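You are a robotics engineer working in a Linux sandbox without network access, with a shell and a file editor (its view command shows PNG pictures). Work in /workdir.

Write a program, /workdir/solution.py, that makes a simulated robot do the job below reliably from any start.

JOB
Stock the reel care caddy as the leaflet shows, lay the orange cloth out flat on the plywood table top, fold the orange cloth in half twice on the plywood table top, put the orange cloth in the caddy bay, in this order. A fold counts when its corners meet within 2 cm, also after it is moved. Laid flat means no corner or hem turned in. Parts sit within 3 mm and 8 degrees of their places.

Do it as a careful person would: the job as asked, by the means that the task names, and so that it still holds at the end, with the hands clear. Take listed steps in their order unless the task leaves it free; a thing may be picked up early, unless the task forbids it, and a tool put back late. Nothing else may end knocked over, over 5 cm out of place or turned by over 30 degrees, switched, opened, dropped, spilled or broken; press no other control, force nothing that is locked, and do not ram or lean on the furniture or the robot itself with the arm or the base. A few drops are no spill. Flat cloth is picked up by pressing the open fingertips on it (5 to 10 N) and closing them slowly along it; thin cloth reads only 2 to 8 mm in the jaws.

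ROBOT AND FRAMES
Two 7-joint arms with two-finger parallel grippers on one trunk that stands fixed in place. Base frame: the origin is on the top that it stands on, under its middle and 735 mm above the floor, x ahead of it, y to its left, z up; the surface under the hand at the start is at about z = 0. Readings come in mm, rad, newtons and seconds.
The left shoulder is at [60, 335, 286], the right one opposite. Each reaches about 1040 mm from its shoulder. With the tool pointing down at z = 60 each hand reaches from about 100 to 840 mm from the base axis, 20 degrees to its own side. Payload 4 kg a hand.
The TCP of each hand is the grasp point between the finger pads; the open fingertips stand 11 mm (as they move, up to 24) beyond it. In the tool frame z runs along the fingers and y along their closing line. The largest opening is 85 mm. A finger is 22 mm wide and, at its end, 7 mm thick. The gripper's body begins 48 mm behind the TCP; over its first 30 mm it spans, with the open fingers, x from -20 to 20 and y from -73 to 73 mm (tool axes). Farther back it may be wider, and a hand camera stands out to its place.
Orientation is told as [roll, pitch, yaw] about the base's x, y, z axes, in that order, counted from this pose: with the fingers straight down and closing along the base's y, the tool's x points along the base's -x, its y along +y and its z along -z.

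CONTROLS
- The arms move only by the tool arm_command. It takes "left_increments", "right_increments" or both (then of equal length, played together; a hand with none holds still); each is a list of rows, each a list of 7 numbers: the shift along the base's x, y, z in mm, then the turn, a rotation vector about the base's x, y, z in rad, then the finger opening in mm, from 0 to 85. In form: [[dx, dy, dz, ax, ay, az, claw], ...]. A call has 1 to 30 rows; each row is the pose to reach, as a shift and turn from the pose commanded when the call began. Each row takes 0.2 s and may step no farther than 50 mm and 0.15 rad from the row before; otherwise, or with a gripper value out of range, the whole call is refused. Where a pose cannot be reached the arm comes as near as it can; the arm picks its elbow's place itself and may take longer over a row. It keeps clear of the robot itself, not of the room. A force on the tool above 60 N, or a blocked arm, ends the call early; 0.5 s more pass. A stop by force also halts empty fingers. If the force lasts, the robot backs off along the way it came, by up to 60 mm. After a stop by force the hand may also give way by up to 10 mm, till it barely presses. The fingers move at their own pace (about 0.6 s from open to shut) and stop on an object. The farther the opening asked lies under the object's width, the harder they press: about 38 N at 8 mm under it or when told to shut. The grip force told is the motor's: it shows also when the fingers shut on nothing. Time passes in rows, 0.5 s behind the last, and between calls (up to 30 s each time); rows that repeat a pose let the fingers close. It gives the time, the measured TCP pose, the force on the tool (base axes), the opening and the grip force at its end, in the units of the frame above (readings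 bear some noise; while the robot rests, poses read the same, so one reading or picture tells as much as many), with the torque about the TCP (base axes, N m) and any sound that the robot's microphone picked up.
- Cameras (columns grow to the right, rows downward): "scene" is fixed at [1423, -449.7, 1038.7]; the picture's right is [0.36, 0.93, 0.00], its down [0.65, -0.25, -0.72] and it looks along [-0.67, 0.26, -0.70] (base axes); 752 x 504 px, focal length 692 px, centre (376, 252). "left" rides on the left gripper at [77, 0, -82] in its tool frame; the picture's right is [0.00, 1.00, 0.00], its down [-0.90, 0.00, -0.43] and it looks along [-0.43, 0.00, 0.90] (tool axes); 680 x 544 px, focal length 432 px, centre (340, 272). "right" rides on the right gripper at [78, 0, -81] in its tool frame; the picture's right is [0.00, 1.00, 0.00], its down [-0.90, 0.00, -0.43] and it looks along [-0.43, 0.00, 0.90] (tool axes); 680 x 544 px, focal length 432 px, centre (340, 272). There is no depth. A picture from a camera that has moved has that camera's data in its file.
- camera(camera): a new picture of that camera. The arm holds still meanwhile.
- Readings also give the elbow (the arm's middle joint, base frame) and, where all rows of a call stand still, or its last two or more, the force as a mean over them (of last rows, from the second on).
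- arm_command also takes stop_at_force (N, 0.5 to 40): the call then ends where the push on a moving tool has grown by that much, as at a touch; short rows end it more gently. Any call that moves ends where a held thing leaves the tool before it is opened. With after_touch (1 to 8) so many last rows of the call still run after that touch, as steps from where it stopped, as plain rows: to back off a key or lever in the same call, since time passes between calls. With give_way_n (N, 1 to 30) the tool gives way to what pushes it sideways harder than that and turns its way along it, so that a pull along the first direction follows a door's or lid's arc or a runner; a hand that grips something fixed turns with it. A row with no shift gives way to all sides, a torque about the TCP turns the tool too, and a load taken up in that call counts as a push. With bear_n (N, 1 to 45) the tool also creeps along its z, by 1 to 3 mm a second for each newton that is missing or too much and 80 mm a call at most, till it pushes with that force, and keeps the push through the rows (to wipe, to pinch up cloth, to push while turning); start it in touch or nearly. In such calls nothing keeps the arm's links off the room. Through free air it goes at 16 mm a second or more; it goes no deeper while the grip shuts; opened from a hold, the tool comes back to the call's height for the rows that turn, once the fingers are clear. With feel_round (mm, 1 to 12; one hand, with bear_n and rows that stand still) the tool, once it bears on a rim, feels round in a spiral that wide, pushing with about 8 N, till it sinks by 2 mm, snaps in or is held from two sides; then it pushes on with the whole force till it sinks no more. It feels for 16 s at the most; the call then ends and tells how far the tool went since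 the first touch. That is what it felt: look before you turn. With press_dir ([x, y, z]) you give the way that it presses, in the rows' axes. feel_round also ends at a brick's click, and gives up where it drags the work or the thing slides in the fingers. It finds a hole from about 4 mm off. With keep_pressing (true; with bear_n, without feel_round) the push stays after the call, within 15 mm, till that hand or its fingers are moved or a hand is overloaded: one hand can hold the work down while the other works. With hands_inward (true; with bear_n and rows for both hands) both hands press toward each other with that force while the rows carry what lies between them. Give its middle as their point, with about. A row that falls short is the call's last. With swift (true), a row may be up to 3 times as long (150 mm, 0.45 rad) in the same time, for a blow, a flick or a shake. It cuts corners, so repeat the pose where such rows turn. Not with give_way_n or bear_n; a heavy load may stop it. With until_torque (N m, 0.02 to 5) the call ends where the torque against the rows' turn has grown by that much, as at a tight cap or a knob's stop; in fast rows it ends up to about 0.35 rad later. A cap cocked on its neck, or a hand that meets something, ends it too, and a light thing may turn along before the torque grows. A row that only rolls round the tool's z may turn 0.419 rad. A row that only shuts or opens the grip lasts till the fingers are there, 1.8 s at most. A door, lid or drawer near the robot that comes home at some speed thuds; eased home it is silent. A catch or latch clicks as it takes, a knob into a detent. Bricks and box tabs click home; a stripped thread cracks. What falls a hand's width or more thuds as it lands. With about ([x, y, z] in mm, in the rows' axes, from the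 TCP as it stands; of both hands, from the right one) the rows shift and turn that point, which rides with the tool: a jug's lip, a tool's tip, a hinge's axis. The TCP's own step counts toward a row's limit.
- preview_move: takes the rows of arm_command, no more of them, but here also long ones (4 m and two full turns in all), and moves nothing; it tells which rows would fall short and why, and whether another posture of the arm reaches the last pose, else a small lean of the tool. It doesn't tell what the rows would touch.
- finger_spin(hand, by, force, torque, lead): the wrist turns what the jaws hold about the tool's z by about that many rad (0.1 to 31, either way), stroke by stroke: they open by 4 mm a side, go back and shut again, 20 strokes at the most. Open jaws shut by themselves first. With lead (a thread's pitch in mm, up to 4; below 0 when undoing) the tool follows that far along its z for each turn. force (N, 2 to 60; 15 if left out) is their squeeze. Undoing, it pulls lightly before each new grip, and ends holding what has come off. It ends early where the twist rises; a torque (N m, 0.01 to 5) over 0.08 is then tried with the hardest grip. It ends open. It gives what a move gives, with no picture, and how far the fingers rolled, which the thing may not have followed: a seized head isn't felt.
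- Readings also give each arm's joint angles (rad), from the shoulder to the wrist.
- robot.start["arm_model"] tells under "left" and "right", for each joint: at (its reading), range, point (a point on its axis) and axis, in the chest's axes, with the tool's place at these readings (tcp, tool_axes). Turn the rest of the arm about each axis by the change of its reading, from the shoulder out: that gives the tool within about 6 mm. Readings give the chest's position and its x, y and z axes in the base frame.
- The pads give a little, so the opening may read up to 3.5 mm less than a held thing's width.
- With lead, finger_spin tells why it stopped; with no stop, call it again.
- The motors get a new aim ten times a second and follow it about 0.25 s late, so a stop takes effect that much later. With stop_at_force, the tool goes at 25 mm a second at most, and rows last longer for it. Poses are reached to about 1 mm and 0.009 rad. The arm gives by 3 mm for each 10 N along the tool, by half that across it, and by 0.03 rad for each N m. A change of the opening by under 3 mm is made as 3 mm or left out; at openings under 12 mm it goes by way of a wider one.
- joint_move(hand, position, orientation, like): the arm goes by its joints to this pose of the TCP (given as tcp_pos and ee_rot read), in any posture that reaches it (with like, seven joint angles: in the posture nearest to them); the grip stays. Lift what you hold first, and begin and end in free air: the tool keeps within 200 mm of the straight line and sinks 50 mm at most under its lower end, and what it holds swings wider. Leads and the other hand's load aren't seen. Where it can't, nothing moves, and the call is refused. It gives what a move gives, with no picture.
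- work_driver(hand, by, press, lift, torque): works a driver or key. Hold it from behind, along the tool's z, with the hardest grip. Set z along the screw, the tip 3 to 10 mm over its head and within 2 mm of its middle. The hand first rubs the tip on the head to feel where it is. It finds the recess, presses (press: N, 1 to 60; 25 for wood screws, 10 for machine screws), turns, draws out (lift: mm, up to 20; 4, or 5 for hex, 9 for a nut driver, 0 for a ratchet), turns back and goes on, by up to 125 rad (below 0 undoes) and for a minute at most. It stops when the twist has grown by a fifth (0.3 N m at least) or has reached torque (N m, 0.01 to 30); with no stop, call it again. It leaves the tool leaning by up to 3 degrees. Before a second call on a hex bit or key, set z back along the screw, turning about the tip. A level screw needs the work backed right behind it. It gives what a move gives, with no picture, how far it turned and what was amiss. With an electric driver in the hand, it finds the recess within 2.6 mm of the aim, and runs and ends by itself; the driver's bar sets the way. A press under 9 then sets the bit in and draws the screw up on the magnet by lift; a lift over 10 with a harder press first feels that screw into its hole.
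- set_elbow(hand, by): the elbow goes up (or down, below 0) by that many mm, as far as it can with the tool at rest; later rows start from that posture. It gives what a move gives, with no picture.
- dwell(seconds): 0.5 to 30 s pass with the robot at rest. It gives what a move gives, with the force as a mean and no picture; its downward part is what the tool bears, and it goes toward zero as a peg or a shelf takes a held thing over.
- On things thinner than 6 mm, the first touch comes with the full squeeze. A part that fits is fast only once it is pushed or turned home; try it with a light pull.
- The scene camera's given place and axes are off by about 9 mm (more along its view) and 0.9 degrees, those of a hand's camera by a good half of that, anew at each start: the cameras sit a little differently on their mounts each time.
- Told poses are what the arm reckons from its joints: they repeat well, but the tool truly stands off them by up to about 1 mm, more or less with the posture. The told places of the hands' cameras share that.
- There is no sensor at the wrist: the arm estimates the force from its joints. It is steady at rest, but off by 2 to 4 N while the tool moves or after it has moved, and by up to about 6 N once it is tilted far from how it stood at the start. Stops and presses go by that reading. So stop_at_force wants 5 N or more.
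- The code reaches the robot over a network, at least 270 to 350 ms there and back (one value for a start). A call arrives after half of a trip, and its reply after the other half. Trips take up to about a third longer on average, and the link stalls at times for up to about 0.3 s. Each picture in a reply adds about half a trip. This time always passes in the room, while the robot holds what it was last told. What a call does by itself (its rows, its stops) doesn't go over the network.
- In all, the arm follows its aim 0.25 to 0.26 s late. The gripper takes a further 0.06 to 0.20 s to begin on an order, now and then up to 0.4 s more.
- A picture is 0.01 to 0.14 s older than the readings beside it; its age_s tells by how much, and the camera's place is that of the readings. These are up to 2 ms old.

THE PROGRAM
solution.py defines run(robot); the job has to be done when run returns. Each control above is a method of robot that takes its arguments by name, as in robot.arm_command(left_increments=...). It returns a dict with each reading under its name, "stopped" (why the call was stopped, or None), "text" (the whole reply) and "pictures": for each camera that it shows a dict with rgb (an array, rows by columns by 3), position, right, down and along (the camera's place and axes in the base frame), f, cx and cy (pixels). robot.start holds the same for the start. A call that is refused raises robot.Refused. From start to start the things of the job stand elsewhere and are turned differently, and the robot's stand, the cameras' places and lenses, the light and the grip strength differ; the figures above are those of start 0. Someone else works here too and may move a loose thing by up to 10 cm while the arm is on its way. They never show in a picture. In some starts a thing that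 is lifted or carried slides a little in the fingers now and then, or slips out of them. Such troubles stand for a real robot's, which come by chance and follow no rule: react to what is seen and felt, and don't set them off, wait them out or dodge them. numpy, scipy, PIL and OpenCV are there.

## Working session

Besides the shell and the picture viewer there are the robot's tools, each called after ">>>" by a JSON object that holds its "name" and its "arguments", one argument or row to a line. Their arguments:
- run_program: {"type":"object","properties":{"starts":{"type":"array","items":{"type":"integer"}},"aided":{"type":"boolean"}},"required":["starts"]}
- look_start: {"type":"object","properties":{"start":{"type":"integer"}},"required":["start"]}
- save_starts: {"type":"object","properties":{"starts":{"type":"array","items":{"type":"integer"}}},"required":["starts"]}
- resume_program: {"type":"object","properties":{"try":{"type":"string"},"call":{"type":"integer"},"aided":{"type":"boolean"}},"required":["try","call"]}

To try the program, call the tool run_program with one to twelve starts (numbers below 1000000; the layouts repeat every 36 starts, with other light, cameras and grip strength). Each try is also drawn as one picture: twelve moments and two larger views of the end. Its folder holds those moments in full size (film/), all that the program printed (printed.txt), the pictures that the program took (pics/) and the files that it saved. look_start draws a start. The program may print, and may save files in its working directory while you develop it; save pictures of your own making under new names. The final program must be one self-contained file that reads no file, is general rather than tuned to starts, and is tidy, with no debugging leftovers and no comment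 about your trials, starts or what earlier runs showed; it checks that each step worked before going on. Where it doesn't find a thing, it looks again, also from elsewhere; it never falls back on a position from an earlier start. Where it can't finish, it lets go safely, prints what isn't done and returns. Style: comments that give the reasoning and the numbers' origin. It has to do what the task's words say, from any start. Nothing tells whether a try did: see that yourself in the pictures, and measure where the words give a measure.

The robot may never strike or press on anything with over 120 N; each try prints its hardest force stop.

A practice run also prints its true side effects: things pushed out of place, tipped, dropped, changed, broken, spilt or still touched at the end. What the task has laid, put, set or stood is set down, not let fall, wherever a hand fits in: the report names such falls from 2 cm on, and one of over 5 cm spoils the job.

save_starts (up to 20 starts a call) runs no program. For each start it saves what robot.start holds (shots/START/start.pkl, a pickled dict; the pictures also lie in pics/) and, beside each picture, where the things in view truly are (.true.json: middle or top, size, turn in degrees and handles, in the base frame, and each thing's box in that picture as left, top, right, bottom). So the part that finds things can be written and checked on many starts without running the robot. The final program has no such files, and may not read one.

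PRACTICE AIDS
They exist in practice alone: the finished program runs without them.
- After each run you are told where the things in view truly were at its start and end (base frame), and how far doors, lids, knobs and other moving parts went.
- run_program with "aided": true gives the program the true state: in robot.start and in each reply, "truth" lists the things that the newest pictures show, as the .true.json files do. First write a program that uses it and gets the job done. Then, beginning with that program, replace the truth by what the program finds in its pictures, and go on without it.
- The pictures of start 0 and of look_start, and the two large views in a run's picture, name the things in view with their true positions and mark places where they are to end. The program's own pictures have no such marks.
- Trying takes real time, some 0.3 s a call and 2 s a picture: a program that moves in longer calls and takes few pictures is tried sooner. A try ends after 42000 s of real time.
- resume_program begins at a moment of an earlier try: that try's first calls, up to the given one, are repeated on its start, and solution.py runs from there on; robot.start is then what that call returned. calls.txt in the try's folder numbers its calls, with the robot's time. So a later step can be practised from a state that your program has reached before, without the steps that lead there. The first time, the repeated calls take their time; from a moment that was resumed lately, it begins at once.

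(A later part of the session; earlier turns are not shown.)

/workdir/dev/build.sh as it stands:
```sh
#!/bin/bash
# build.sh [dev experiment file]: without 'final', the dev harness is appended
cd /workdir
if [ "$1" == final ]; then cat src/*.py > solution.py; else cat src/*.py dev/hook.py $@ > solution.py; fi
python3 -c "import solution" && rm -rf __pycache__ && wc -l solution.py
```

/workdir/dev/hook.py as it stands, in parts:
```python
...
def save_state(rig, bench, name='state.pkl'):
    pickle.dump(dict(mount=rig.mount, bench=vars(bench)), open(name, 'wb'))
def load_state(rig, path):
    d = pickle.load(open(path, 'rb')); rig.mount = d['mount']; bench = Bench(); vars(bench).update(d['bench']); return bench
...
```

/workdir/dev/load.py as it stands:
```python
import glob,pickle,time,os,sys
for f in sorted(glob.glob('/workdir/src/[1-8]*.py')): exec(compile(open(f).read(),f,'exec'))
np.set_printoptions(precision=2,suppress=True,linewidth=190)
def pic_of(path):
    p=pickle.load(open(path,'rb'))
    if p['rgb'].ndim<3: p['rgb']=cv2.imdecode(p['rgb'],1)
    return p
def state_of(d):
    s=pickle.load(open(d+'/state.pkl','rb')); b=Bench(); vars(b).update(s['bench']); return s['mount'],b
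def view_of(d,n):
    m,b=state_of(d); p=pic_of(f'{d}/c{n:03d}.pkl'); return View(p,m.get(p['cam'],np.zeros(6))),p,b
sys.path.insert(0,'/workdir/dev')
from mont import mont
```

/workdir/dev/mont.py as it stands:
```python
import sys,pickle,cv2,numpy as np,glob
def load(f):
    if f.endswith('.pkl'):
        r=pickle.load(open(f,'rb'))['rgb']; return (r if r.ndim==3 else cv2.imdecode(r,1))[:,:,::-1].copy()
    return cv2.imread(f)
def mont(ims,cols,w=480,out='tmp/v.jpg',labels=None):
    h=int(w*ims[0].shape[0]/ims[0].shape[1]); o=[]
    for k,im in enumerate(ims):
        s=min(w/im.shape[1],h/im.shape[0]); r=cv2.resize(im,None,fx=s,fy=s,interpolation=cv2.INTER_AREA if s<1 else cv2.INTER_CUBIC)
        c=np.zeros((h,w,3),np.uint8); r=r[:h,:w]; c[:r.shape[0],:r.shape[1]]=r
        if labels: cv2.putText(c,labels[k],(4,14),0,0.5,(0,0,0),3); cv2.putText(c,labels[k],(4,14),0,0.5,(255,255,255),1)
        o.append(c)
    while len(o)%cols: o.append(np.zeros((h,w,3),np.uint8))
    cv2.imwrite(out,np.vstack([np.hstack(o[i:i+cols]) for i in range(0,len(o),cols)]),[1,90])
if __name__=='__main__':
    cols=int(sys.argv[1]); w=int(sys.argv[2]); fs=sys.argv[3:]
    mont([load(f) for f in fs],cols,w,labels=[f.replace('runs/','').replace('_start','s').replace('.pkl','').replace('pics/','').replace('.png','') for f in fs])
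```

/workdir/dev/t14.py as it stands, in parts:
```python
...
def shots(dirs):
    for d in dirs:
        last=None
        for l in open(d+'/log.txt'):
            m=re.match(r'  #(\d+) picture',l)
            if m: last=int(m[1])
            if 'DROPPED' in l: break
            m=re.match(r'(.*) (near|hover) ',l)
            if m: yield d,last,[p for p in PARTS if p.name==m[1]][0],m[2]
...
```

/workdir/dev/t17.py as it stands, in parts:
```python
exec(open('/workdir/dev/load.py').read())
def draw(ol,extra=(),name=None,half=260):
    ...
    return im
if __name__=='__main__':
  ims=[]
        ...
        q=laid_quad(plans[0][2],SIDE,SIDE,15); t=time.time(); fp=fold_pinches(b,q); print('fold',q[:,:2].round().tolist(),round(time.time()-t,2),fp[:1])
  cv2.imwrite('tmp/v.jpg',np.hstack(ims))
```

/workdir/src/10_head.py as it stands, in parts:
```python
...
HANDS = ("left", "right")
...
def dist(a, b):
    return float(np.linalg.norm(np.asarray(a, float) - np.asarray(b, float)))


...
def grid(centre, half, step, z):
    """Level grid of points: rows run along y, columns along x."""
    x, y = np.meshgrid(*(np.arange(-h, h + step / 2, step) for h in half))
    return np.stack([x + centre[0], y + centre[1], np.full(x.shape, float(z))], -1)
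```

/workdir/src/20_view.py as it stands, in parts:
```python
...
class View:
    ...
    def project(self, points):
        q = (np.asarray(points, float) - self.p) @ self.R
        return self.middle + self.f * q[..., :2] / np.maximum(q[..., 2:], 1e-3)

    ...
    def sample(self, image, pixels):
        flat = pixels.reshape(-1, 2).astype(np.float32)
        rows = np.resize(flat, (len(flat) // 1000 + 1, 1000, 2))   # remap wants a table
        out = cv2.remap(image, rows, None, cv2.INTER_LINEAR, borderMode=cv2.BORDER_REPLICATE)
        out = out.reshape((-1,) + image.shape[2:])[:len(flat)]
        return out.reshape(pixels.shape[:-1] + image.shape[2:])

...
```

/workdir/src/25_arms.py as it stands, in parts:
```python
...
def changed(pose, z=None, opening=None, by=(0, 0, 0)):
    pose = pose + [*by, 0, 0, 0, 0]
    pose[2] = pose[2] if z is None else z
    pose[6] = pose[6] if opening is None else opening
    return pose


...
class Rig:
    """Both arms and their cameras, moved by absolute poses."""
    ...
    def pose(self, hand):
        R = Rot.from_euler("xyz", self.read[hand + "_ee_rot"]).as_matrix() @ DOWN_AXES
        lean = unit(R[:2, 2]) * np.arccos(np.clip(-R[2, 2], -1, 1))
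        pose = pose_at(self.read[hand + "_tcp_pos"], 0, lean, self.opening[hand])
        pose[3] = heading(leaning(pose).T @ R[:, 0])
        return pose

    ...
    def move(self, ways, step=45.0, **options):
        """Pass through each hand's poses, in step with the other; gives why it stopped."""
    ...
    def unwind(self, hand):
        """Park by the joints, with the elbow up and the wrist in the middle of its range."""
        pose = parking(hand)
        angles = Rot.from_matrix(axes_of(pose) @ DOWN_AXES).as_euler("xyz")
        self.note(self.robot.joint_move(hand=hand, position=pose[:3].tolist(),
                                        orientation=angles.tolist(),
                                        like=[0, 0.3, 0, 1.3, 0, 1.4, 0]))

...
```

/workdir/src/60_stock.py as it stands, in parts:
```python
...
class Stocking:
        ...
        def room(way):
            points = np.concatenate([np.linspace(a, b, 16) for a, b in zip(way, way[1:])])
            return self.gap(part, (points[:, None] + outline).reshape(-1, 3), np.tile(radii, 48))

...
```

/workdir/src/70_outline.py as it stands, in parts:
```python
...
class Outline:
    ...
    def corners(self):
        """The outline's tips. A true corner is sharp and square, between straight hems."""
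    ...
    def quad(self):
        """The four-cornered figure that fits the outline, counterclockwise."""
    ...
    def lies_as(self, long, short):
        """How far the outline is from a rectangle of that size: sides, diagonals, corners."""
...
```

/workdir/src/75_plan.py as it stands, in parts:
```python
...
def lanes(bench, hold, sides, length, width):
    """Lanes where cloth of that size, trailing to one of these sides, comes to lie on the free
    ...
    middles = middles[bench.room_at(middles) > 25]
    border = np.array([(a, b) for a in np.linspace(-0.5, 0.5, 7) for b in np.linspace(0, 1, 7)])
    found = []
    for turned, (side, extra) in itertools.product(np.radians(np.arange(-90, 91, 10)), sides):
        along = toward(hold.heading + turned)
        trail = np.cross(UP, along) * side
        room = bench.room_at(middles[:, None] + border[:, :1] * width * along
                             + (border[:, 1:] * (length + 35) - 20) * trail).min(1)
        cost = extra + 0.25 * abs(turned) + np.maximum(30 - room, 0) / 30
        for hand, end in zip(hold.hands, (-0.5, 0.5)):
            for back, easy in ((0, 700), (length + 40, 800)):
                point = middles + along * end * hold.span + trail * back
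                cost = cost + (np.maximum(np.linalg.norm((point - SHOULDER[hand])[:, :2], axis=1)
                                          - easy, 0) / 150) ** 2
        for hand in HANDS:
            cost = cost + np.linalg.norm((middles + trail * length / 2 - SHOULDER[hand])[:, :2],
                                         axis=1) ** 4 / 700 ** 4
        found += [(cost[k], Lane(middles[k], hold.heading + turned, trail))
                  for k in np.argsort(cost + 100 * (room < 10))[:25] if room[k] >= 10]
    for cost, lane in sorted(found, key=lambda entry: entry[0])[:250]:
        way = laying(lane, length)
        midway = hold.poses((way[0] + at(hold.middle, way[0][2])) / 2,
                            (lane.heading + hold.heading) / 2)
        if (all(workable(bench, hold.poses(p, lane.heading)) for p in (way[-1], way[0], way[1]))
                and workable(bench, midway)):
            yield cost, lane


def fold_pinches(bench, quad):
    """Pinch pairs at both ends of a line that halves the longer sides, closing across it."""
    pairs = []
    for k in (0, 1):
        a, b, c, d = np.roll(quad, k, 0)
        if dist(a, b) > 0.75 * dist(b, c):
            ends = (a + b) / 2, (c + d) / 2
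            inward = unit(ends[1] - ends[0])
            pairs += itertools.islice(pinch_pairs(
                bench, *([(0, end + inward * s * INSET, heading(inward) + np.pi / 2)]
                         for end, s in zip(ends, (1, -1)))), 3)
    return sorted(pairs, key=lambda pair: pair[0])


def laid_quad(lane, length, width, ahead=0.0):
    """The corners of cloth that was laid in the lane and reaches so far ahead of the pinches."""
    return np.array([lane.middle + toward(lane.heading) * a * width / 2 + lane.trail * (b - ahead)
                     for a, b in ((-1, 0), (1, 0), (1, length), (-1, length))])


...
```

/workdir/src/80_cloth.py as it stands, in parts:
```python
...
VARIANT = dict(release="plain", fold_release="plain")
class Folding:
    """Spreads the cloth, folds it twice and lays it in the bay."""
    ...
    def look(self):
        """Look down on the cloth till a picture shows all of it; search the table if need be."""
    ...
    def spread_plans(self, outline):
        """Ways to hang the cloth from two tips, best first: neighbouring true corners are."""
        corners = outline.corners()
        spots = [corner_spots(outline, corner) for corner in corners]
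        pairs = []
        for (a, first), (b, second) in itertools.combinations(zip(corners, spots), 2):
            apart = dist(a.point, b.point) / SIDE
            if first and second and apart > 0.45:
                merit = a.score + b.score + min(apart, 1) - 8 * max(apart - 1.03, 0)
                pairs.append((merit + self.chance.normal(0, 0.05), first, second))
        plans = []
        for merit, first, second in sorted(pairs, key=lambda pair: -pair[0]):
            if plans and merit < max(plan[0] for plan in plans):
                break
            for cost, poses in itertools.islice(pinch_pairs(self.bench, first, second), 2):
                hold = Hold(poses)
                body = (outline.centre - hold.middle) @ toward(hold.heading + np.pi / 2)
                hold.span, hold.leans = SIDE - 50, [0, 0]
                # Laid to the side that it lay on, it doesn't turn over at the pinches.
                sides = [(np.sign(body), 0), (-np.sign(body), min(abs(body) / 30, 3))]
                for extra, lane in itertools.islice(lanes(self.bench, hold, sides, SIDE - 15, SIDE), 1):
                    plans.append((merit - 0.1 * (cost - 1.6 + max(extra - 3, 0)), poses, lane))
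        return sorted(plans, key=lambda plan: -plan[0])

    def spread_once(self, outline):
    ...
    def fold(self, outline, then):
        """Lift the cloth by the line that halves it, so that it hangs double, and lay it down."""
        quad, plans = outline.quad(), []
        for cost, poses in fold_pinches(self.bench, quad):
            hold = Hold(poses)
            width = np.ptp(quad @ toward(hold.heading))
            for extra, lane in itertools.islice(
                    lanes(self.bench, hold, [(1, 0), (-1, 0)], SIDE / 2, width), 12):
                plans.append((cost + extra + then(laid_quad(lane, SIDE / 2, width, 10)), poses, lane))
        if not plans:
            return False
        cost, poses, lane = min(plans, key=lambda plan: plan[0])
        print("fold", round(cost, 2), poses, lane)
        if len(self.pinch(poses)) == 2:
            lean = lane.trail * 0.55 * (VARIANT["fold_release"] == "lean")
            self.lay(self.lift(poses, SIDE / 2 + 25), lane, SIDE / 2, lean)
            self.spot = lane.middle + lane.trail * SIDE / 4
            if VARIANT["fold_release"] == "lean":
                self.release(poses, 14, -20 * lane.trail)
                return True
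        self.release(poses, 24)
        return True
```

```bash
cd /workdir; python3 - <<'E'
s=open('src/75_plan.py').read()
s=s.replace("np.maximum(30 - room, 0) / 30","np.maximum(45 - room, 0) / 40")
s=s.replace("np.argsort(cost + 100 * (room < 10))[:25] if room[k] >= 10]","np.argsort(cost + 100 * (room < 15))[:12] if room[k] >= 15]")
s=s.replace('''def laid_quad(''','''def fold_cost(bench, quad):
    return min([cost for cost, _ in fold_pinches(bench, quad)], default=4.0)


def laid_quad(''')
s=s.replace("for end, s in zip(ends, (1, -1)))), 3)","for end, s in zip(ends, (1, -1)))), count)").replace("def fold_pinches(bench, quad):","def fold_pinches(bench, quad, count=1):")
open('src/75_plan.py','w').write(s)
s=open('src/80_cloth.py').read()
s=s.replace('''                for extra, lane in itertools.islice(lanes(self.bench, hold, sides, SIDE - 15, SIDE), 1):
                    plans.append((merit - 0.1 * (cost - 1.6 + max(extra - 3, 0)), poses, lane))
''','''                for extra, lane in itertools.islice(lanes(self.bench, hold, sides, SIDE - 15, SIDE), 50):
                    extra += fold_cost(self.bench, laid_quad(lane, SIDE, SIDE, 15))
                    plans.append((merit - 0.1 * (cost - 1.6 + 0.5 * max(extra - 2, 0)), poses, lane))
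''').replace("in fold_pinches(self.bench, quad):","in fold_pinches(self.bench, quad, 3):")
open('src/80_cloth.py','w').write(s)
E
python3 dev/t17.py
cat > dev/x2.py <<'E'
def truth_cloth(tag, ol=None):
    t = PROXY.truth.get('orange cloth'); o = np.array(t['own_corners'])
    print('TRUTH', tag, 'open', t['lies_open'], 'top', t.get('top_z'), o.astype(int).tolist(), 'sides', np.linalg.norm(o - np.roll(o, 1, 0), axis=1).round(), 'diag', round(dist(o[0], o[2])), round(dist(o[1], o[3])))
    if ol is not None:
        print('SEEN area %.2f' % (ol.area / SIDE ** 2), [(c.point[:2].round().astype(int).tolist(), round(float(c.score), 2), int(np.linalg.norm(o[:, :2] - c.point[:2], axis=1).min())) for c in ol.corners() if c.score > 0.1], 'quad', np.linalg.norm(ol.quad() - np.roll(ol.quad(), 1, 0), axis=1).round(1), ol.lies_as(SIDE, SIDE)[1:])
    return t, o
def spy(cls, name, before=(), after=()):
    f = getattr(cls, name)
    def g(self, *a, **k):
        for c in before: print('SPY before', name, c); PROXY.camera(camera=c)
        r = f(self, *a, **k)
        for c in after: print('SPY after', name, c); PROXY.camera(camera=c)
        return r
    setattr(cls, name, g)
spy(Folding, 'lay', before=('scene',), after=('scene', 'left', 'right'))
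def quick_start(robot, run='009'):
    start = int(os.getcwd().split('start')[-1]); rig = Rig(robot); bench = load_state(rig, f'/workdir/runs/{run}_start{start}/state.pkl'); save_state(rig, bench)
    rig.move({hand: [changed(rig.pose(hand), z=450)] for hand in HANDS})
    for hand in HANDS: rig.unwind(hand)
    return start, rig, bench
def dev_run(robot):
    start, rig, bench = quick_start(robot); k = [0, 1, 2, 3, 4, 5, 6, 7, 15, 24, 31, 33].index(start)
    VARIANT.update(release=('plain', 'wipe')[k % 2], fold_release=('plain', 'lean')[k // 2 % 2]); print(VARIANT)
    F = Folding(rig, bench)
    for n in range(5):
        ol = F.look(); t, o = truth_cloth('look%d' % n, ol)
        if np.linalg.norm(o - np.roll(o, 1, 0), axis=1).min() > 290 and ol.area > 0.92 * SIDE ** 2: break
        if n == 4: return
        F.spread_once(ol)
    F.fold(ol, lambda q: fold_cost(bench, q)); ol = F.look(); truth_cloth('fold1', ol)
    F.fold(ol, lambda q: 0); ol = F.look(); truth_cloth('fold2', ol)
E
dev/build.sh dev/x2.py
```

```text
0 016 0.09 0.28799167533818937 [910.23  93.55   2.  ]
0 030 0.09 0.26080124869927157 [909.53 101.5    2.  ]
12.9 [(np.float64(1.33), {'left': array([866.92, 177.33,  26.97,  -0.64,   0.34,  -0.25,  36.  ]), 'right': array([822.87,  32.12,  26.26,  -0.19,   0.69,  -0.13,  36.  ])}, Lane(middle=array([ 710., -305.,    0.]), heading=np.float64(-0.24824104582628315), trail=array([ 0.25,  0.97, -0.  ])))]
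fold [[556.0, -281.0], [857.0, -358.0], [933.0, -57.0], [632.0, 19.0]] 0.01 [(np.float64(1.0640586604665163), {'left': array([ 609.22, -135.03,   24.97,   -0.25,    0.41,   -0.1 ,   36.  ]), 'right': array([ 874.82, -202.35,   24.97,   -0.25,    0.41,   -0.1 ,   36.  ])})]
5 016 0.1 0.3337565036420395 [838.18  22.37   2.  ]
5 030 0.1 0.3107596253902185 [838.4  27.    2. ]
2.4 [(np.float64(1.87), {'right': array([914.51, -41.31,  26.26,   0.56,   0.59,   0.37,  36.  ]), 'left': array([781.81, 113.15,  26.6 ,  -0.21,   0.27,  -0.06,  36.  ])}, Lane(middle=array([590., -50.,   0.]), heading=np.float64(1.6301729725929954), trail=array([ 1.  ,  0.06, -0.  ])))]
fold [[584.0, -206.0], [566.0, 104.0], [875.0, 122.0], [894.0, -187.0]] 0.02 [(np.float64(0.0996840007687329), {'right': array([ 737.88, -178.45,   22.44,    1.63,    0.  ,    0.  ,   36.  ]), 'left': array([721.62,  95.07,  22.44,   4.77,   0.  ,   0.  ,  36.  ])})]
1 028 0.11 0.2612799167533819 [ 666.37 -398.97    2.  ]
11.6 [(np.float64(1.66), {'left': array([ 685.41, -295.68,   26.26,   -0.93,    0.42,   -0.56,   36.  ]), 'right': array([ 666.91, -498.3 ,   24.44,   -0.67,    0.  ,    0.  ,   36.  ])}, Lane(middle=array([ 620., -275.,    0.]), heading=np.float64(-0.8208220016038691), trail=array([-0.73, -0.68,  0.  ])))]
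fold [[525.0, -151.0], [737.0, -378.0], [510.0, -589.0], [298.0, -363.0]] 0.01 [(np.float64(0.011371365149520887), {'left': array([ 424.18, -270.18,   22.44,   -0.82,    0.  ,    0.  ,   36.  ]), 'right': array([ 610.94, -470.67,   22.44,   -0.82,    0.  ,    0.  ,   36.  ])})]
31 028 0.09 0.247315296566077 [ 642.04 -460.99    2.  ]
1.0 []
1823 solution.py
```

>>> {"name": "run_program", "arguments": {
  "starts": [0,1,2,3,4,5,6,7,15,24,31,33],
  "aided": true
}}

```text
start 0: the program ran to its end; ended at 377 s after 144 calls; force stops 0; side effects: none; picture: runs/010_start0/film.png
truly, at the start (base frame, mm): grease jar middle [515.0, -77.0, 32.0], turned 42.0 degrees; polish jar middle [375.0, -77.0, 36.0], turned -42.0 degrees; cleaner bottle middle [445.0, -80.0, 52.0], turned 0.0 degrees; reel oil bottle middle [540.0, 8.0, 49.0], turned 57.0 degrees; swab tube middle [413.0, 6.0, 49.0], turned -19.0 degrees; wax stick middle [350.0, 3.0, 40.0], turned -57.0 degrees; graphite tube middle [477.0, 10.0, 46.0], turned 19.0 degrees; orange cloth middle [895.0, 69.0, 21.0], its own corners [[830.0, -16.0, 7.0], [904.0, 41.0, 1.0], [997.0, -5.0, 10.0], [840.0, 196.0, 1.0]], 29% lying open; plywood table top top [445.0, -2.0, 0.0], turned 0.0 degrees; caddy bay top [445.0, -28.0, 8.0], turned 0.0 degrees; caddy leaflet middle [418.0, 261.0, 133.0], turned 0.0 degrees; reel care caddy middle [445.0, -2.0, 14.0], turned 0.0 degrees
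truly, at the end (base frame, mm): grease jar middle [515.0, -77.0, 32.0], turned 42.0 degrees; polish jar middle [375.0, -77.0, 36.0], turned -42.0 degrees; cleaner bottle middle [399.0, -104.0, 23.0], turned -66.0 degrees; reel oil bottle middle [492.0, -11.0, 21.0], turned 111.0 degrees; swab tube middle [374.0, 22.0, 19.0], turned 69.0 degrees; wax stick middle [359.0, -54.0, 17.0], turned -53.0 degrees; graphite tube middle [438.0, -10.0, 15.0], turned -64.0 degrees; orange cloth middle [205.0, -394.0, 0.0], its own corners [[253.0, -320.0, 2.0], [228.0, -312.0, 1.0], [178.0, -324.0, 1.0], [204.0, -398.0, 2.0]], 22% lying open; plywood table top top [445.0, -2.0, 0.0], turned 0.0 degrees; caddy bay top [445.0, -28.0, 8.0], turned 0.0 degrees; caddy leaflet middle [417.0, 257.0, 133.0], turned -1.0 degrees

start 1: the program ran to its end; ended at 359 s after 133 calls; force stops 0; side effects: none; picture: runs/010_start1/film.png
truly, at the start (base frame, mm): grease jar middle [310.0, -206.0, 32.0], turned -3.0 degrees; polish jar middle [211.0, -107.0, 36.0], turned -87.0 degrees; cleaner bottle middle [258.0, -159.0, 52.0], turned -45.0 degrees; reel oil bottle middle [388.0, -164.0, 49.0], turned 12.0 degrees; swab tube middle [296.0, -76.0, 49.0], turned -64.0 degrees; wax stick middle [250.0, -33.0, 40.0], turned -102.0 degrees; graphite tube middle [344.0, -118.0, 46.0], turned -26.0 degrees; orange cloth middle [638.0, -416.0, 19.0], its own corners [[525.0, -418.0, 3.0], [619.0, -446.0, 1.0], [632.0, -518.0, 20.0], [703.0, -278.0, 1.0]], 30% lying open; plywood table top top [313.0, -104.0, 0.0], turned -45.0 degrees; caddy bay top [295.0, -122.0, 8.0], turned -45.0 degrees; caddy leaflet middle [479.0, 113.0, 133.0], turned -42.0 degrees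; reel care caddy middle [313.0, -104.0, 14.0], turned -45.0 degrees
truly, at the end (base frame, mm): grease jar middle [310.0, -206.0, 32.0], turned -3.0 degrees; polish jar middle [211.0, -107.0, 36.0], turned -87.0 degrees; cleaner bottle middle [258.0, -159.0, 52.0], turned -45.0 degrees; reel oil bottle middle [388.0, -164.0, 49.0], turned 12.0 degrees; swab tube middle [296.0, -76.0, 49.0], turned -64.0 degrees; wax stick middle [250.0, -33.0, 40.0], turned -102.0 degrees; graphite tube middle [344.0, -118.0, 46.0], turned -26.0 degrees; orange cloth middle [547.0, -333.0, 4.0], its own corners [[483.0, -534.0, 8.0], [759.0, -389.0, 2.0], [511.0, -222.0, 1.0], [392.0, -300.0, 1.0]], 82% lying open; plywood table top top [313.0, -104.0, 0.0], turned -45.0 degrees; caddy bay top [295.0, -122.0, 8.0], turned -45.0 degrees

start 2: the program ran to its end; ended at 342 s after 131 calls; force stops 0; side effects: none; picture: runs/010_start2/film.png
truly, at the start (base frame, mm): grease jar middle [515.0, -77.0, 32.0], turned 42.0 degrees; polish jar middle [375.0, -77.0, 36.0], turned -42.0 degrees; cleaner bottle middle [445.0, -80.0, 52.0], turned 0.0 degrees; reel oil bottle middle [540.0, 8.0, 49.0], turned 57.0 degrees; swab tube middle [413.0, 6.0, 49.0], turned -19.0 degrees; wax stick middle [350.0, 3.0, 40.0], turned -57.0 degrees; graphite tube middle [477.0, 10.0, 46.0], turned 19.0 degrees; orange cloth middle [860.0, -2.0, 21.0], its own corners [[811.0, -85.0, 17.0], [878.0, -20.0, 1.0], [944.0, -46.0, 1.0], [778.0, 64.0, 1.0]], 25% lying open; plywood table top top [445.0, -2.0, 0.0], turned 0.0 degrees; caddy bay top [445.0, -28.0, 8.0], turned 0.0 degrees; caddy leaflet middle [477.0, 276.0, 133.0], turned 0.0 degrees; reel care caddy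 middle [445.0, -2.0, 14.0], turned 0.0 degrees
truly, at the end (base frame, mm): grease jar middle [515.0, -77.0, 32.0], turned 42.0 degrees; polish jar middle [375.0, -77.0, 36.0], turned -42.0 degrees; cleaner bottle middle [445.0, -80.0, 52.0], turned 0.0 degrees; reel oil bottle middle [540.0, 8.0, 49.0], turned 57.0 degrees; swab tube middle [413.0, 6.0, 49.0], turned -19.0 degrees; wax stick middle [350.0, 3.0, 40.0], turned -57.0 degrees; graphite tube middle [477.0, 10.0, 46.0], turned 19.0 degrees; orange cloth middle [743.0, -201.0, 3.0], its own corners [[935.0, -140.0, 1.0], [642.0, -38.0, 1.0], [551.0, -266.0, 1.0], [844.0, -342.0, 1.0]], 84% lying open; plywood table top top [445.0, -2.0, 0.0], turned 0.0 degrees; caddy bay top [445.0, -28.0, 8.0], turned 0.0 degrees; caddy leaflet middle [477.0, 276.0, 133.0], turned 0.0 degrees

start 3: the program ran to its end; ended at 482 s after 208 calls; force stops 0; side effects: none; picture: runs/010_start3/film.png
truly, at the start (base frame, mm): grease jar middle [515.0, -77.0, 32.0], turned 42.0 degrees; polish jar middle [375.0, -77.0, 36.0], turned -42.0 degrees; cleaner bottle middle [445.0, -80.0, 52.0], turned 0.0 degrees; reel oil bottle middle [540.0, 8.0, 49.0], turned 57.0 degrees; swab tube middle [413.0, 6.0, 49.0], turned -19.0 degrees; wax stick middle [350.0, 3.0, 40.0], turned -57.0 degrees; graphite tube middle [477.0, 10.0, 46.0], turned 19.0 degrees; orange cloth middle [885.0, 43.0, 22.0], its own corners [[837.0, -48.0, 8.0], [886.0, 22.0, 1.0], [945.0, 14.0, 1.0], [793.0, 123.0, 1.0]], 24% lying open; plywood table top top [445.0, -2.0, 0.0], turned 0.0 degrees; caddy bay top [445.0, -28.0, 8.0], turned 0.0 degrees; caddy leaflet middle [464.0, 256.0, 133.0], turned 0.0 degrees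; reel care caddy middle [445.0, -2.0, 14.0], turned 0.0 degrees
truly, at the end (base frame, mm): grease jar middle [515.0, -77.0, 32.0], turned 42.0 degrees; polish jar middle [375.0, -77.0, 36.0], turned -42.0 degrees; cleaner bottle middle [395.0, -102.0, 22.0], turned -68.0 degrees; reel oil bottle middle [540.0, 8.0, 49.0], turned 57.0 degrees; swab tube middle [413.0, 6.0, 49.0], turned -19.0 degrees; wax stick middle [350.0, 3.0, 40.0], turned -57.0 degrees; graphite tube middle [477.0, 10.0, 46.0], turned 19.0 degrees; orange cloth middle [257.0, -328.0, 13.0], its own corners [[128.0, -241.0, 6.0], [116.0, -297.0, 14.0], [375.0, -396.0, 7.0], [359.0, -375.0, 1.0]], 26% lying open; plywood table top top [445.0, -2.0, 0.0], turned 0.0 degrees; caddy bay top [445.0, -28.0, 8.0], turned 0.0 degrees; reel care caddy middle [445.0, -2.0, 14.0], turned 0.0 degrees
~~~~~~~~^^^^^^^
  File "solution.py", line 1823, in dev_run
    F.fold(ol, lambda q: 0); ol = F.look(); truth_cloth('fold2', ol)
                                  ~~~~~~^^
  File "solution.py", line 1546, in look
    raise Trouble("the cloth wasn't found")
<run_path>.Trouble: the cloth wasn't found

start 4: the program ran to its end; ended at 406 s after 148 calls; force stops 0; side effects: none; picture: runs/010_start4/film.png
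truly, at the start (base frame, mm): grease jar middle [515.0, -77.0, 32.0], turned 42.0 degrees; polish jar middle [375.0, -77.0, 36.0], turned -42.0 degrees; cleaner bottle middle [445.0, -80.0, 52.0], turned 0.0 degrees; reel oil bottle middle [540.0, 8.0, 49.0], turned 57.0 degrees; swab tube middle [413.0, 6.0, 49.0], turned -19.0 degrees; wax stick middle [350.0, 3.0, 40.0], turned -57.0 degrees; graphite tube middle [477.0, 10.0, 46.0], turned 19.0 degrees; orange cloth middle [906.0, 44.0, 20.0], its own corners [[852.0, -45.0, 8.0], [923.0, 16.0, 1.0], [984.0, -21.0, 1.0], [855.0, 149.0, 1.0]], 24% lying open; plywood table top top [445.0, -2.0, 0.0], turned 0.0 degrees; caddy bay top [445.0, -28.0, 8.0], turned 0.0 degrees; caddy leaflet middle [485.0, 263.0, 133.0], turned -4.0 degrees; reel care caddy middle [445.0, -2.0, 14.0], turned 0.0 degrees
truly, at the end (base frame, mm): grease jar middle [515.0, -77.0, 32.0], turned 42.0 degrees; polish jar middle [374.0, -76.0, 36.0], turned -42.0 degrees; cleaner bottle middle [410.0, -101.0, 23.0], turned -68.0 degrees; reel oil bottle middle [540.0, 8.0, 49.0], turned 57.0 degrees; swab tube middle [413.0, 6.0, 49.0], turned -19.0 degrees; wax stick middle [350.0, 3.0, 40.0], turned -57.0 degrees; graphite tube middle [477.0, 10.0, 46.0], turned 19.0 degrees; orange cloth middle [284.0, -230.0, 5.0], its own corners [[420.0, -185.0, 1.0], [204.0, -132.0, 1.0], [152.0, -131.0, 4.0], [403.0, -250.0, 1.0]], 52% lying open; plywood table top top [445.0, -2.0, 0.0], turned 0.0 degrees; caddy bay top [445.0, -28.0, 8.0], turned 0.0 degrees; caddy leaflet middle [485.0, 263.0, 133.0], turned -4.0 degrees

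start 5: the program ran to its end; ended at 341 s after 132 calls; force stops 0; side effects: none; picture: runs/010_start5/film.png
truly, at the start (base frame, mm): grease jar middle [465.0, -77.0, 32.0], turned 42.0 degrees; polish jar middle [325.0, -77.0, 36.0], turned -42.0 degrees; cleaner bottle middle [395.0, -80.0, 52.0], turned 0.0 degrees; reel oil bottle middle [490.0, 8.0, 49.0], turned 57.0 degrees; swab tube middle [363.0, 6.0, 49.0], turned -19.0 degrees; wax stick middle [300.0, 3.0, 40.0], turned -57.0 degrees; graphite tube middle [427.0, 10.0, 46.0], turned 19.0 degrees; orange cloth middle [814.0, 4.0, 20.0], its own corners [[729.0, -65.0, 2.0], [802.0, -36.0, 1.0], [938.0, -69.0, 25.0], [774.0, 142.0, 1.0]], 33% lying open; plywood table top top [395.0, -2.0, 0.0], turned 0.0 degrees; caddy bay top [395.0, -28.0, 8.0], turned 0.0 degrees; caddy leaflet middle [419.0, 267.0, 133.0], turned 3.0 degrees; reel care caddy middle [395.0, -2.0, 14.0], turned 0.0 degrees
truly, at the end (base frame, mm): grease jar middle [456.0, -75.0, 32.0], turned 41.0 degrees; polish jar middle [316.0, -72.0, 36.0], turned -43.0 degrees; cleaner bottle middle [386.0, -77.0, 52.0], turned -1.0 degrees; reel oil bottle middle [483.0, 9.0, 49.0], turned 55.0 degrees; swab tube middle [356.0, 10.0, 49.0], turned -21.0 degrees; wax stick middle [293.0, 9.0, 40.0], turned -58.0 degrees; graphite tube middle [420.0, 13.0, 46.0], turned 18.0 degrees; orange cloth middle [610.0, -27.0, 5.0], its own corners [[564.0, -144.0, 1.0], [726.0, 1.0, 24.0], [559.0, 186.0, 3.0], [741.0, -39.0, 18.0]], 45% lying open; plywood table top top [395.0, -2.0, 0.0], turned 0.0 degrees; caddy bay top [387.0, -25.0, 8.0], turned -2.0 degrees; caddy leaflet middle [417.0, 274.0, 133.0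], turned 3.0 degrees

start 6: the program ran to its end; ended at 177 s after 70 calls; force stops 0; side effects: none; picture: runs/010_start6/film.png
truly, at the start (base frame, mm): grease jar middle [515.0, -77.0, 32.0], turned 42.0 degrees; polish jar middle [375.0, -77.0, 36.0], turned -42.0 degrees; cleaner bottle middle [445.0, -80.0, 52.0], turned 0.0 degrees; reel oil bottle middle [540.0, 8.0, 49.0], turned 57.0 degrees; swab tube middle [413.0, 6.0, 49.0], turned -19.0 degrees; wax stick middle [350.0, 3.0, 40.0], turned -57.0 degrees; graphite tube middle [477.0, 10.0, 46.0], turned 19.0 degrees; orange cloth middle [926.0, 34.0, 25.0], its own corners [[885.0, -52.0, 20.0], [950.0, -12.0, 3.0], [981.0, -16.0, 15.0], [807.0, 85.0, 1.0]], 24% lying open; plywood table top top [445.0, -2.0, 0.0], turned 0.0 degrees; caddy bay top [445.0, -28.0, 8.0], turned 0.0 degrees; caddy leaflet middle [471.0, 262.0, 133.0], turned -5.0 degrees; reel care caddy middle [445.0, -2.0, 14.0], turned 0.0 degrees
truly, at the end (base frame, mm): grease jar middle [515.0, -77.0, 32.0], turned 42.0 degrees; polish jar middle [375.0, -77.0, 36.0], turned -42.0 degrees; cleaner bottle middle [445.0, -80.0, 52.0], turned 0.0 degrees; reel oil bottle middle [540.0, 8.0, 49.0], turned 57.0 degrees; swab tube middle [413.0, 6.0, 49.0], turned -19.0 degrees; wax stick middle [350.0, 3.0, 40.0], turned -57.0 degrees; graphite tube middle [477.0, 10.0, 46.0], turned 19.0 degrees; orange cloth middle [722.0, -192.0, 2.0], its own corners [[820.0, -389.0, 2.0], [900.0, -106.0, 25.0], [615.0, 2.0, 4.0], [531.0, -284.0, 1.0]], 95% lying open; plywood table top top [445.0, -2.0, 0.0], turned 0.0 degrees; caddy bay top [445.0, -28.0, 8.0], turned 0.0 degrees; caddy leaflet middle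 [471.0, 262.0, 133.0], turned -5.0 degrees

start 7: the program ran to its end; ended at 315 s after 116 calls; force stops 0; side effects: none; picture: runs/010_start7/film.png
truly, at the start (base frame, mm): grease jar middle [515.0, -77.0, 32.0], turned 42.0 degrees; polish jar middle [375.0, -77.0, 36.0], turned -42.0 degrees; cleaner bottle middle [445.0, -80.0, 52.0], turned 0.0 degrees; reel oil bottle middle [540.0, 8.0, 49.0], turned 57.0 degrees; swab tube middle [413.0, 6.0, 49.0], turned -19.0 degrees; wax stick middle [350.0, 3.0, 40.0], turned -57.0 degrees; graphite tube middle [477.0, 10.0, 46.0], turned 19.0 degrees; orange cloth middle [891.0, -31.0, 21.0], its own corners [[849.0, -123.0, 8.0], [891.0, -68.0, 1.0], [979.0, -51.0, 28.0], [795.0, 62.0, 1.0]], 30% lying open; plywood table top top [445.0, -2.0, 0.0], turned 0.0 degrees; caddy bay top [445.0, -28.0, 8.0], turned 0.0 degrees; caddy leaflet middle [413.0, 271.0, 133.0], turned -2.0 degrees; reel care caddy middle [445.0, -2.0, 14.0], turned 0.0 degrees
truly, at the end (base frame, mm): grease jar middle [515.0, -77.0, 32.0], turned 42.0 degrees; polish jar middle [375.0, -77.0, 36.0], turned -42.0 degrees; cleaner bottle middle [445.0, -80.0, 52.0], turned 0.0 degrees; reel oil bottle middle [540.0, 8.0, 49.0], turned 57.0 degrees; swab tube middle [413.0, 6.0, 49.0], turned -19.0 degrees; wax stick middle [350.0, 3.0, 40.0], turned -57.0 degrees; graphite tube middle [477.0, 10.0, 46.0], turned 19.0 degrees; orange cloth middle [320.0, -317.0, 11.0], its own corners [[299.0, -207.0, 2.0], [277.0, -220.0, 25.0], [234.0, -394.0, 5.0], [331.0, -309.0, 1.0]], 31% lying open; plywood table top top [445.0, -2.0, 0.0], turned 0.0 degrees; caddy bay top [445.0, -28.0, 8.0], turned 0.0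 degrees; caddy leaflet middle [412.0, 269.0, 133.0], turned -3.0 degrees

start 15: the program ran to its end; ended at 346 s after 130 calls; force stops 0; side effects: none; picture: runs/010_start15/film.png
truly, at the start (base frame, mm): grease jar middle [310.0, -206.0, 32.0], turned -3.0 degrees; polish jar middle [211.0, -107.0, 36.0], turned -87.0 degrees; cleaner bottle middle [258.0, -159.0, 52.0], turned -45.0 degrees; reel oil bottle middle [388.0, -164.0, 49.0], turned 12.0 degrees; swab tube middle [296.0, -76.0, 49.0], turned -64.0 degrees; wax stick middle [250.0, -33.0, 40.0], turned -102.0 degrees; graphite tube middle [344.0, -118.0, 46.0], turned -26.0 degrees; orange cloth middle [617.0, -402.0, 21.0], its own corners [[527.0, -444.0, 5.0], [609.0, -433.0, 1.0], [697.0, -499.0, 40.0], [618.0, -274.0, 1.0]], 30% lying open; plywood table top top [313.0, -104.0, 0.0], turned -45.0 degrees; caddy bay top [295.0, -122.0, 8.0], turned -45.0 degrees; caddy leaflet middle [472.0, 108.0, 133.0], turned -42.0 degrees; reel care caddy middle [313.0, -104.0, 14.0], turned -45.0 degrees
truly, at the end (base frame, mm): grease jar middle [310.0, -206.0, 32.0], turned -3.0 degrees; polish jar middle [211.0, -107.0, 36.0], turned -87.0 degrees; cleaner bottle middle [258.0, -159.0, 52.0], turned -45.0 degrees; reel oil bottle middle [388.0, -164.0, 49.0], turned 12.0 degrees; swab tube middle [296.0, -76.0, 49.0], turned -64.0 degrees; wax stick middle [250.0, -33.0, 40.0], turned -102.0 degrees; graphite tube middle [344.0, -118.0, 46.0], turned -26.0 degrees; orange cloth middle [482.0, -387.0, 3.0], its own corners [[509.0, -592.0, 1.0], [675.0, -377.0, 12.0], [456.0, -178.0, 12.0], [385.0, -320.0, 1.0]], 81% lying open; plywood table top top [313.0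, -104.0, 0.0], turned -45.0 degrees; caddy bay top [295.0, -122.0, 8.0], turned -45.0 degrees

start 24: the program ran to its end; ended at 296 s after 114 calls; force stops 0; side effects: none; picture: runs/010_start24/film.png
truly, at the start (base frame, mm): grease jar middle [465.0, -77.0, 32.0], turned 42.0 degrees; polish jar middle [325.0, -77.0, 36.0], turned -42.0 degrees; cleaner bottle middle [395.0, -80.0, 52.0], turned 0.0 degrees; reel oil bottle middle [490.0, 8.0, 49.0], turned 57.0 degrees; swab tube middle [363.0, 6.0, 49.0], turned -19.0 degrees; wax stick middle [300.0, 3.0, 40.0], turned -57.0 degrees; graphite tube middle [427.0, 10.0, 46.0], turned 19.0 degrees; orange cloth middle [845.0, 69.0, 23.0], its own corners [[796.0, -14.0, 8.0], [857.0, 46.0, 1.0], [923.0, 28.0, 1.0], [770.0, 147.0, 1.0]], 23% lying open; plywood table top top [395.0, -2.0, 0.0], turned 0.0 degrees; caddy bay top [395.0, -28.0, 8.0], turned 0.0 degrees; caddy leaflet middle [401.0, 266.0, 133.0], turned 0.0 degrees; reel care caddy middle [395.0, -2.0, 14.0], turned 0.0 degrees
truly, at the end (base frame, mm): grease jar middle [465.0, -77.0, 32.0], turned 42.0 degrees; polish jar middle [325.0, -77.0, 36.0], turned -42.0 degrees; cleaner bottle middle [395.0, -80.0, 52.0], turned 0.0 degrees; reel oil bottle middle [490.0, 8.0, 49.0], turned 57.0 degrees; swab tube middle [363.0, 6.0, 49.0], turned -19.0 degrees; wax stick middle [300.0, 3.0, 40.0], turned -57.0 degrees; graphite tube middle [427.0, 10.0, 46.0], turned 19.0 degrees; orange cloth middle [376.0, -237.0, 9.0], its own corners [[295.0, -326.0, 1.0], [326.0, -320.0, 1.0], [276.0, -240.0, 1.0], [266.0, -238.0, 21.0]], 29% lying open; plywood table top top [395.0, -2.0, 0.0], turned 0.0 degrees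; caddy bay top [395.0, -28.0, 8.0], turned 0.0 degrees; caddy leaflet middle [401.0, 266.0, 133.0], turned 0.0 degrees

start 31: the program ran to its end; ended at 272 s after 112 calls; force stops 0; side effects: none; picture: runs/010_start31/film.png
truly, at the start (base frame, mm): grease jar middle [274.0, -312.0, 32.0], turned -3.0 degrees; polish jar middle [175.0, -214.0, 36.0], turned -87.0 degrees; cleaner bottle middle [223.0, -265.0, 52.0], turned -45.0 degrees; reel oil bottle middle [352.0, -270.0, 49.0], turned 12.0 degrees; swab tube middle [261.0, -182.0, 49.0], turned -64.0 degrees; wax stick middle [214.0, -139.0, 40.0], turned -102.0 degrees; graphite tube middle [309.0, -224.0, 46.0], turned -26.0 degrees; orange cloth middle [617.0, -481.0, 22.0], its own corners [[520.0, -480.0, 7.0], [599.0, -493.0, 1.0], [615.0, -552.0, 10.0], [647.0, -352.0, 1.0]], 26% lying open; plywood table top top [278.0, -210.0, 0.0], turned -45.0 degrees; caddy bay top [260.0, -228.0, 8.0], turned -45.0 degrees; caddy leaflet middle [469.0, -18.0, 133.0], turned -40.0 degrees; reel care caddy middle [278.0, -210.0, 14.0], turned -45.0 degrees
truly, at the end (base frame, mm): grease jar middle [274.0, -312.0, 32.0], turned -3.0 degrees; polish jar middle [175.0, -214.0, 36.0], turned -87.0 degrees; cleaner bottle middle [223.0, -265.0, 52.0], turned -45.0 degrees; reel oil bottle middle [352.0, -270.0, 49.0], turned 12.0 degrees; swab tube middle [261.0, -182.0, 49.0], turned -64.0 degrees; wax stick middle [214.0, -139.0, 40.0], turned -102.0 degrees; graphite tube middle [309.0, -224.0, 46.0], turned -26.0 degrees; orange cloth middle [568.0, -337.0, 6.0], its own corners [[574.0, -488.0, 18.0], [737.0, -377.0, 1.0], [599.0, -222.0, 1.0], [385.0, -301.0, 23.0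]], 75% lying open; plywood table top top [278.0, -210.0, 0.0], turned -45.0 degrees; caddy bay top [260.0, -228.0, 8.0], turned -45.0 degrees

start 33: the program ran to its end; ended at 277 s after 105 calls; force stops 2, the hardest at 82 N; side effects: none; picture: runs/010_start33/film.png
truly, at the start (base frame, mm): grease jar middle [274.0, -312.0, 32.0], turned -3.0 degrees; polish jar middle [175.0, -214.0, 36.0], turned -87.0 degrees; cleaner bottle middle [223.0, -265.0, 52.0], turned -45.0 degrees; reel oil bottle middle [352.0, -270.0, 49.0], turned 12.0 degrees; swab tube middle [261.0, -182.0, 49.0], turned -64.0 degrees; wax stick middle [214.0, -139.0, 40.0], turned -102.0 degrees; graphite tube middle [309.0, -224.0, 46.0], turned -26.0 degrees; orange cloth middle [649.0, -482.0, 20.0], its own corners [[540.0, -499.0, 15.0], [634.0, -507.0, 1.0], [687.0, -574.0, 44.0], [696.0, -367.0, 1.0]], 31% lying open; plywood table top top [278.0, -210.0, 0.0], turned -45.0 degrees; caddy leaflet middle [479.0, -28.0, 133.0], turned -45.0 degrees; reel care caddy middle [278.0, -210.0, 14.0], turned -45.0 degrees
truly, at the end (base frame, mm): grease jar middle [274.0, -312.0, 32.0], turned -3.0 degrees; polish jar middle [175.0, -214.0, 36.0], turned -87.0 degrees; cleaner bottle middle [223.0, -265.0, 52.0], turned -45.0 degrees; reel oil bottle middle [352.0, -270.0, 49.0], turned 12.0 degrees; swab tube middle [261.0, -182.0, 49.0], turned -64.0 degrees; wax stick middle [214.0, -139.0, 40.0], turned -102.0 degrees; graphite tube middle [309.0, -224.0, 46.0], turned -26.0 degrees; orange cloth middle [649.0, -345.0, 8.0], its own corners [[514.0, -179.0, 11.0], [641.0, -435.0, 7.0], [724.0, -427.0, 1.0], [592.0, -416.0, 1.0]], 46% lying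 open; plywood table top top [278.0, -210.0, 0.0], turned -45.0 degrees; caddy bay top [260.0, -228.0, 8.0], turned -45.0 degrees
```

```bash
cd /workdir; for s in 0 1 2 3 4 5 6 7 15 24 31 33; do echo "== $s $(grep -m1 release runs/010_start$s/log.txt | tr -d "'{}")"; grep -E '^TRUTH' runs/010_start$s/log.txt | sed -E 's/\[\[.*\]\] //' | cut -c7-100; done; tail -1 runs/010_start3/log.txt
cat > dev/looks.py <<'E'
"""looks.py RUN starts... : montage of the overhead pictures (rectified) before each TRUTH line"""
exec(open('/workdir/dev/load.py').read())
import re
def looks(d):
    last=None
    for l in open(d+'/log.txt'):
        m=re.match(r'  #(\d+) picture',l)
        if m: last=int(m[1])
        if l.startswith('TRUTH'): yield last,l.split()[1]
def top(d,n,half=230,scale=0.72,label=''):
    v,p,b=view_of(d,n); t=[t for t in p['truth'] if t['name']=='orange cloth'][0]; c=np.array(t['centre'])
    g=grid(c,(half,half),1/scale,2).transpose(1,0,2)[::-1,::-1]; im=v.sample(v.rgb,v.project(g))[...,::-1].copy()
    for k,o in enumerate(t['own_corners']): cv2.putText(im,str(k),(int((half-(o[1]-c[1]))*scale)-4,int((half-(o[0]-c[0]))*scale)+4),0,.45,(255,0,0),2)
    cv2.putText(im,f"{label} #{n} {t['lies_open']}",(2,14),0,.5,(0,0,0),2); return im
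if __name__=='__main__':
    rows=[[top(d,n,label=f'{s} {tag}') for n,tag in looks(d)][-7:] for s in sys.argv[2:] for d in [f'runs/{sys.argv[1]}_start{s}']]
    w=max(map(len,rows)); cv2.imwrite('tmp/v.jpg',np.vstack([np.hstack(r+[r[0]*0]*(w-len(r))) for r in rows]))
E
python3 dev/looks.py 010 0 2 3 4 7 24
```

```text
== 0 release: plain, fold_release: plain
look0 open 0.29 top 70.0 sides [212.  94. 104. 255.] diag 167 168
look1 open 0.64 top 35.0 sides [258. 201. 251. 271.] diag 365 323
look2 open 0.81 top 27.0 sides [282. 306. 200. 304.] diag 405 368
look3 open 0.95 top 14.0 sides [296. 304. 314. 308.] diag 435 428
fold1 open 0.49 top 22.0 sides [313.   5. 313.   8.] diag 317 309
fold2 open 0.22 top 40.0 sides [92. 26. 51. 78.] diag 75 89
== 1 release: wipe, fold_release: plain
look0 open 0.3 top 61.0 sides [226.  98.  76. 251.] diag 147 188
look1 open 0.35 top 48.0 sides [244.  77.  73. 229.] diag 64 168
look2 open 0.96 top 16.0 sides [248. 315. 315. 271.] diag 440 364
look3 open 0.87 top 20.0 sides [274. 311. 293. 188.] diag 366 378
look4 open 0.82 top 28.0 sides [251. 312. 299. 142.] diag 313 378
== 2 release: plain, fold_release: lean
look0 open 0.25 top 62.0 sides [153.  95.  71. 199.] diag 140 131
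look1 open 0.54 top 36.0 sides [241. 121. 206. 295.] diag 301 274
look2 open 0.9 top 29.0 sides [280. 313. 312. 290.] diag 435 409
look3 open 0.9 top 21.0 sides [308. 292. 255. 312.] diag 429 393
look4 open 0.84 top 26.0 sides [222. 310. 245. 303.] diag 404 365
== 3 release: wipe, fold_release: lean
look0 open 0.24 top 63.0 sides [177.  86.  60. 187.] diag 125 137
look1 open 0.66 top 37.0 sides [270. 152. 220. 307.] diag 349 292
look2 open 0.95 top 19.0 sides [281. 304. 309. 279.] diag 439 388
look3 open 0.94 top 21.0 sides [286. 281. 309. 291.] diag 432 391
look4 open 0.98 top 13.0 sides [295. 301. 302. 293.] diag 433 409
fold1 open 0.27 top 58.0 sides [271.  54. 291.  34.] diag 302 263
== 4 release: plain, fold_release: plain
look0 open 0.24 top 59.0 sides [194.  94.  71. 213.] diag 134 149
look1 open 0.46 top 38.0 sides [228. 117. 266. 136.] diag 321 225
look2 open 0.53 top 31.0 sides [ 79. 264. 222.  61.] diag 76 283
look3 open 0.46 top 29.0 sides [161. 302.  96. 133.] diag 283 142
look4 open 0.91 top 24.0 sides [304. 294. 295. 303.] diag 437 409
fold1 open 0.52 top 24.0 sides [ 67. 222.  52. 278.] diag 273 231
fold2 open 0.52 top 24.0 sides [ 67. 222.  52. 278.] diag 273 231
== 5 release: wipe, fold_release: plain
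look0 open 0.33 top 63.0 sides [212.  79. 142. 268.] diag 210 180
look1 open 0.77 top 38.0 sides [295. 214. 251. 312.] diag 374 377
look2 open 0.93 top 23.0 sides [242. 298. 304. 284.] diag 432 360
look3 open 0.38 top 45.0 sides [135. 206. 161. 209.] diag 327 72
look4 open 0.45 top 24.0 sides [207. 219. 250. 290.] diag 330 43
== 6 release: plain, fold_release: lean
look0 open 0.24 top 63.0 sides [159.  78.  33. 202.] diag 103 173
look1 open 0.67 top 28.0 sides [282. 171. 212. 299.] diag 372 267
look2 open 0.95 top 25.0 sides [307. 295. 305. 298.] diag 441 410
fold1 open 0.95 top 25.0 sides [307. 295. 305. 298.] diag 441 410
fold2 open 0.95 top 25.0 sides [307. 295. 305. 298.] diag 441 410
== 7 release: wipe, fold_release: lean
look0 open 0.3 top 59.0 sides [193.  70.  94. 218.] diag 150 162
look1 open 0.65 top 32.0 sides [277. 138. 202. 293.] diag 322 289
look2 open 0.94 top 22.0 sides [294. 297. 302. 310.] diag 443 405
fold1 open 0.5 top 26.0 sides [ 28. 305.  43. 317.] diag 338 283
fold2 open 0.31 top 39.0 sides [107.  34. 180. 129.] diag 198 107
== 15 release: plain, fold_release: plain
look0 open 0.3 top 61.0 sides [193.  83. 117. 242.] diag 182 159
look1 open 0.41 top 37.0 sides [166.  48. 228. 261.] diag 258 123
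look2 open 0.85 top 19.0 sides [249. 289. 259. 267.] diag 377 376
look3 open 0.94 top 17.0 sides [231. 292. 295. 274.] diag 426 336
look4 open 0.81 top 24.0 sides [299. 272. 296. 159.] diag 418 296
== 24 release: wipe, fold_release: plain
look0 open 0.23 top 62.0 sides [163.  86.  68. 194.] diag 134 133
look1 open 0.51 top 44.0 sides [269. 146. 296. 186.] diag 336 316
look2 open 0.97 top 10.0 sides [312. 304. 308. 308.] diag 445 426
fold1 open 0.5 top 25.0 sides [ 13. 309.  13. 313.] diag 321 302
fold2 open 0.29 top 39.0 sides [95. 32. 94. 22.] diag 88 104
== 31 release: plain, fold_release: lean
look0 open 0.26 top 62.0 sides [180.  80.  62. 203.] diag 119 149
look1 open 0.49 top 31.0 sides [207. 156. 123. 237.] diag 35 360
look2 open 0.6 top 34.0 sides [204. 143. 192. 259.] diag 209 327
look3 open 0.72 top 37.0 sides [266. 196. 197. 228.] diag 256 360
look4 open 0.75 top 33.0 sides [266. 198. 208. 229.] diag 268 361
== 33 release: wipe, fold_release: lean
look0 open 0.31 top 65.0 sides [205.  95.  96. 212.] diag 168 153
look1 open 0.27 top 46.0 sides [151. 182. 180. 181.] diag 323 47
look2 open 0.27 top 54.0 sides [175. 199. 153. 156.] diag 327 41
look3 open 0.36 top 42.0 sides [240. 281. 176. 102.] diag 338 123
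look4 open 0.46 top 35.0 sides [250. 286.  84. 132.] diag 325 53
<run_path>.Trouble: the cloth wasn't found
```

View /workdir/tmp/v.jpg

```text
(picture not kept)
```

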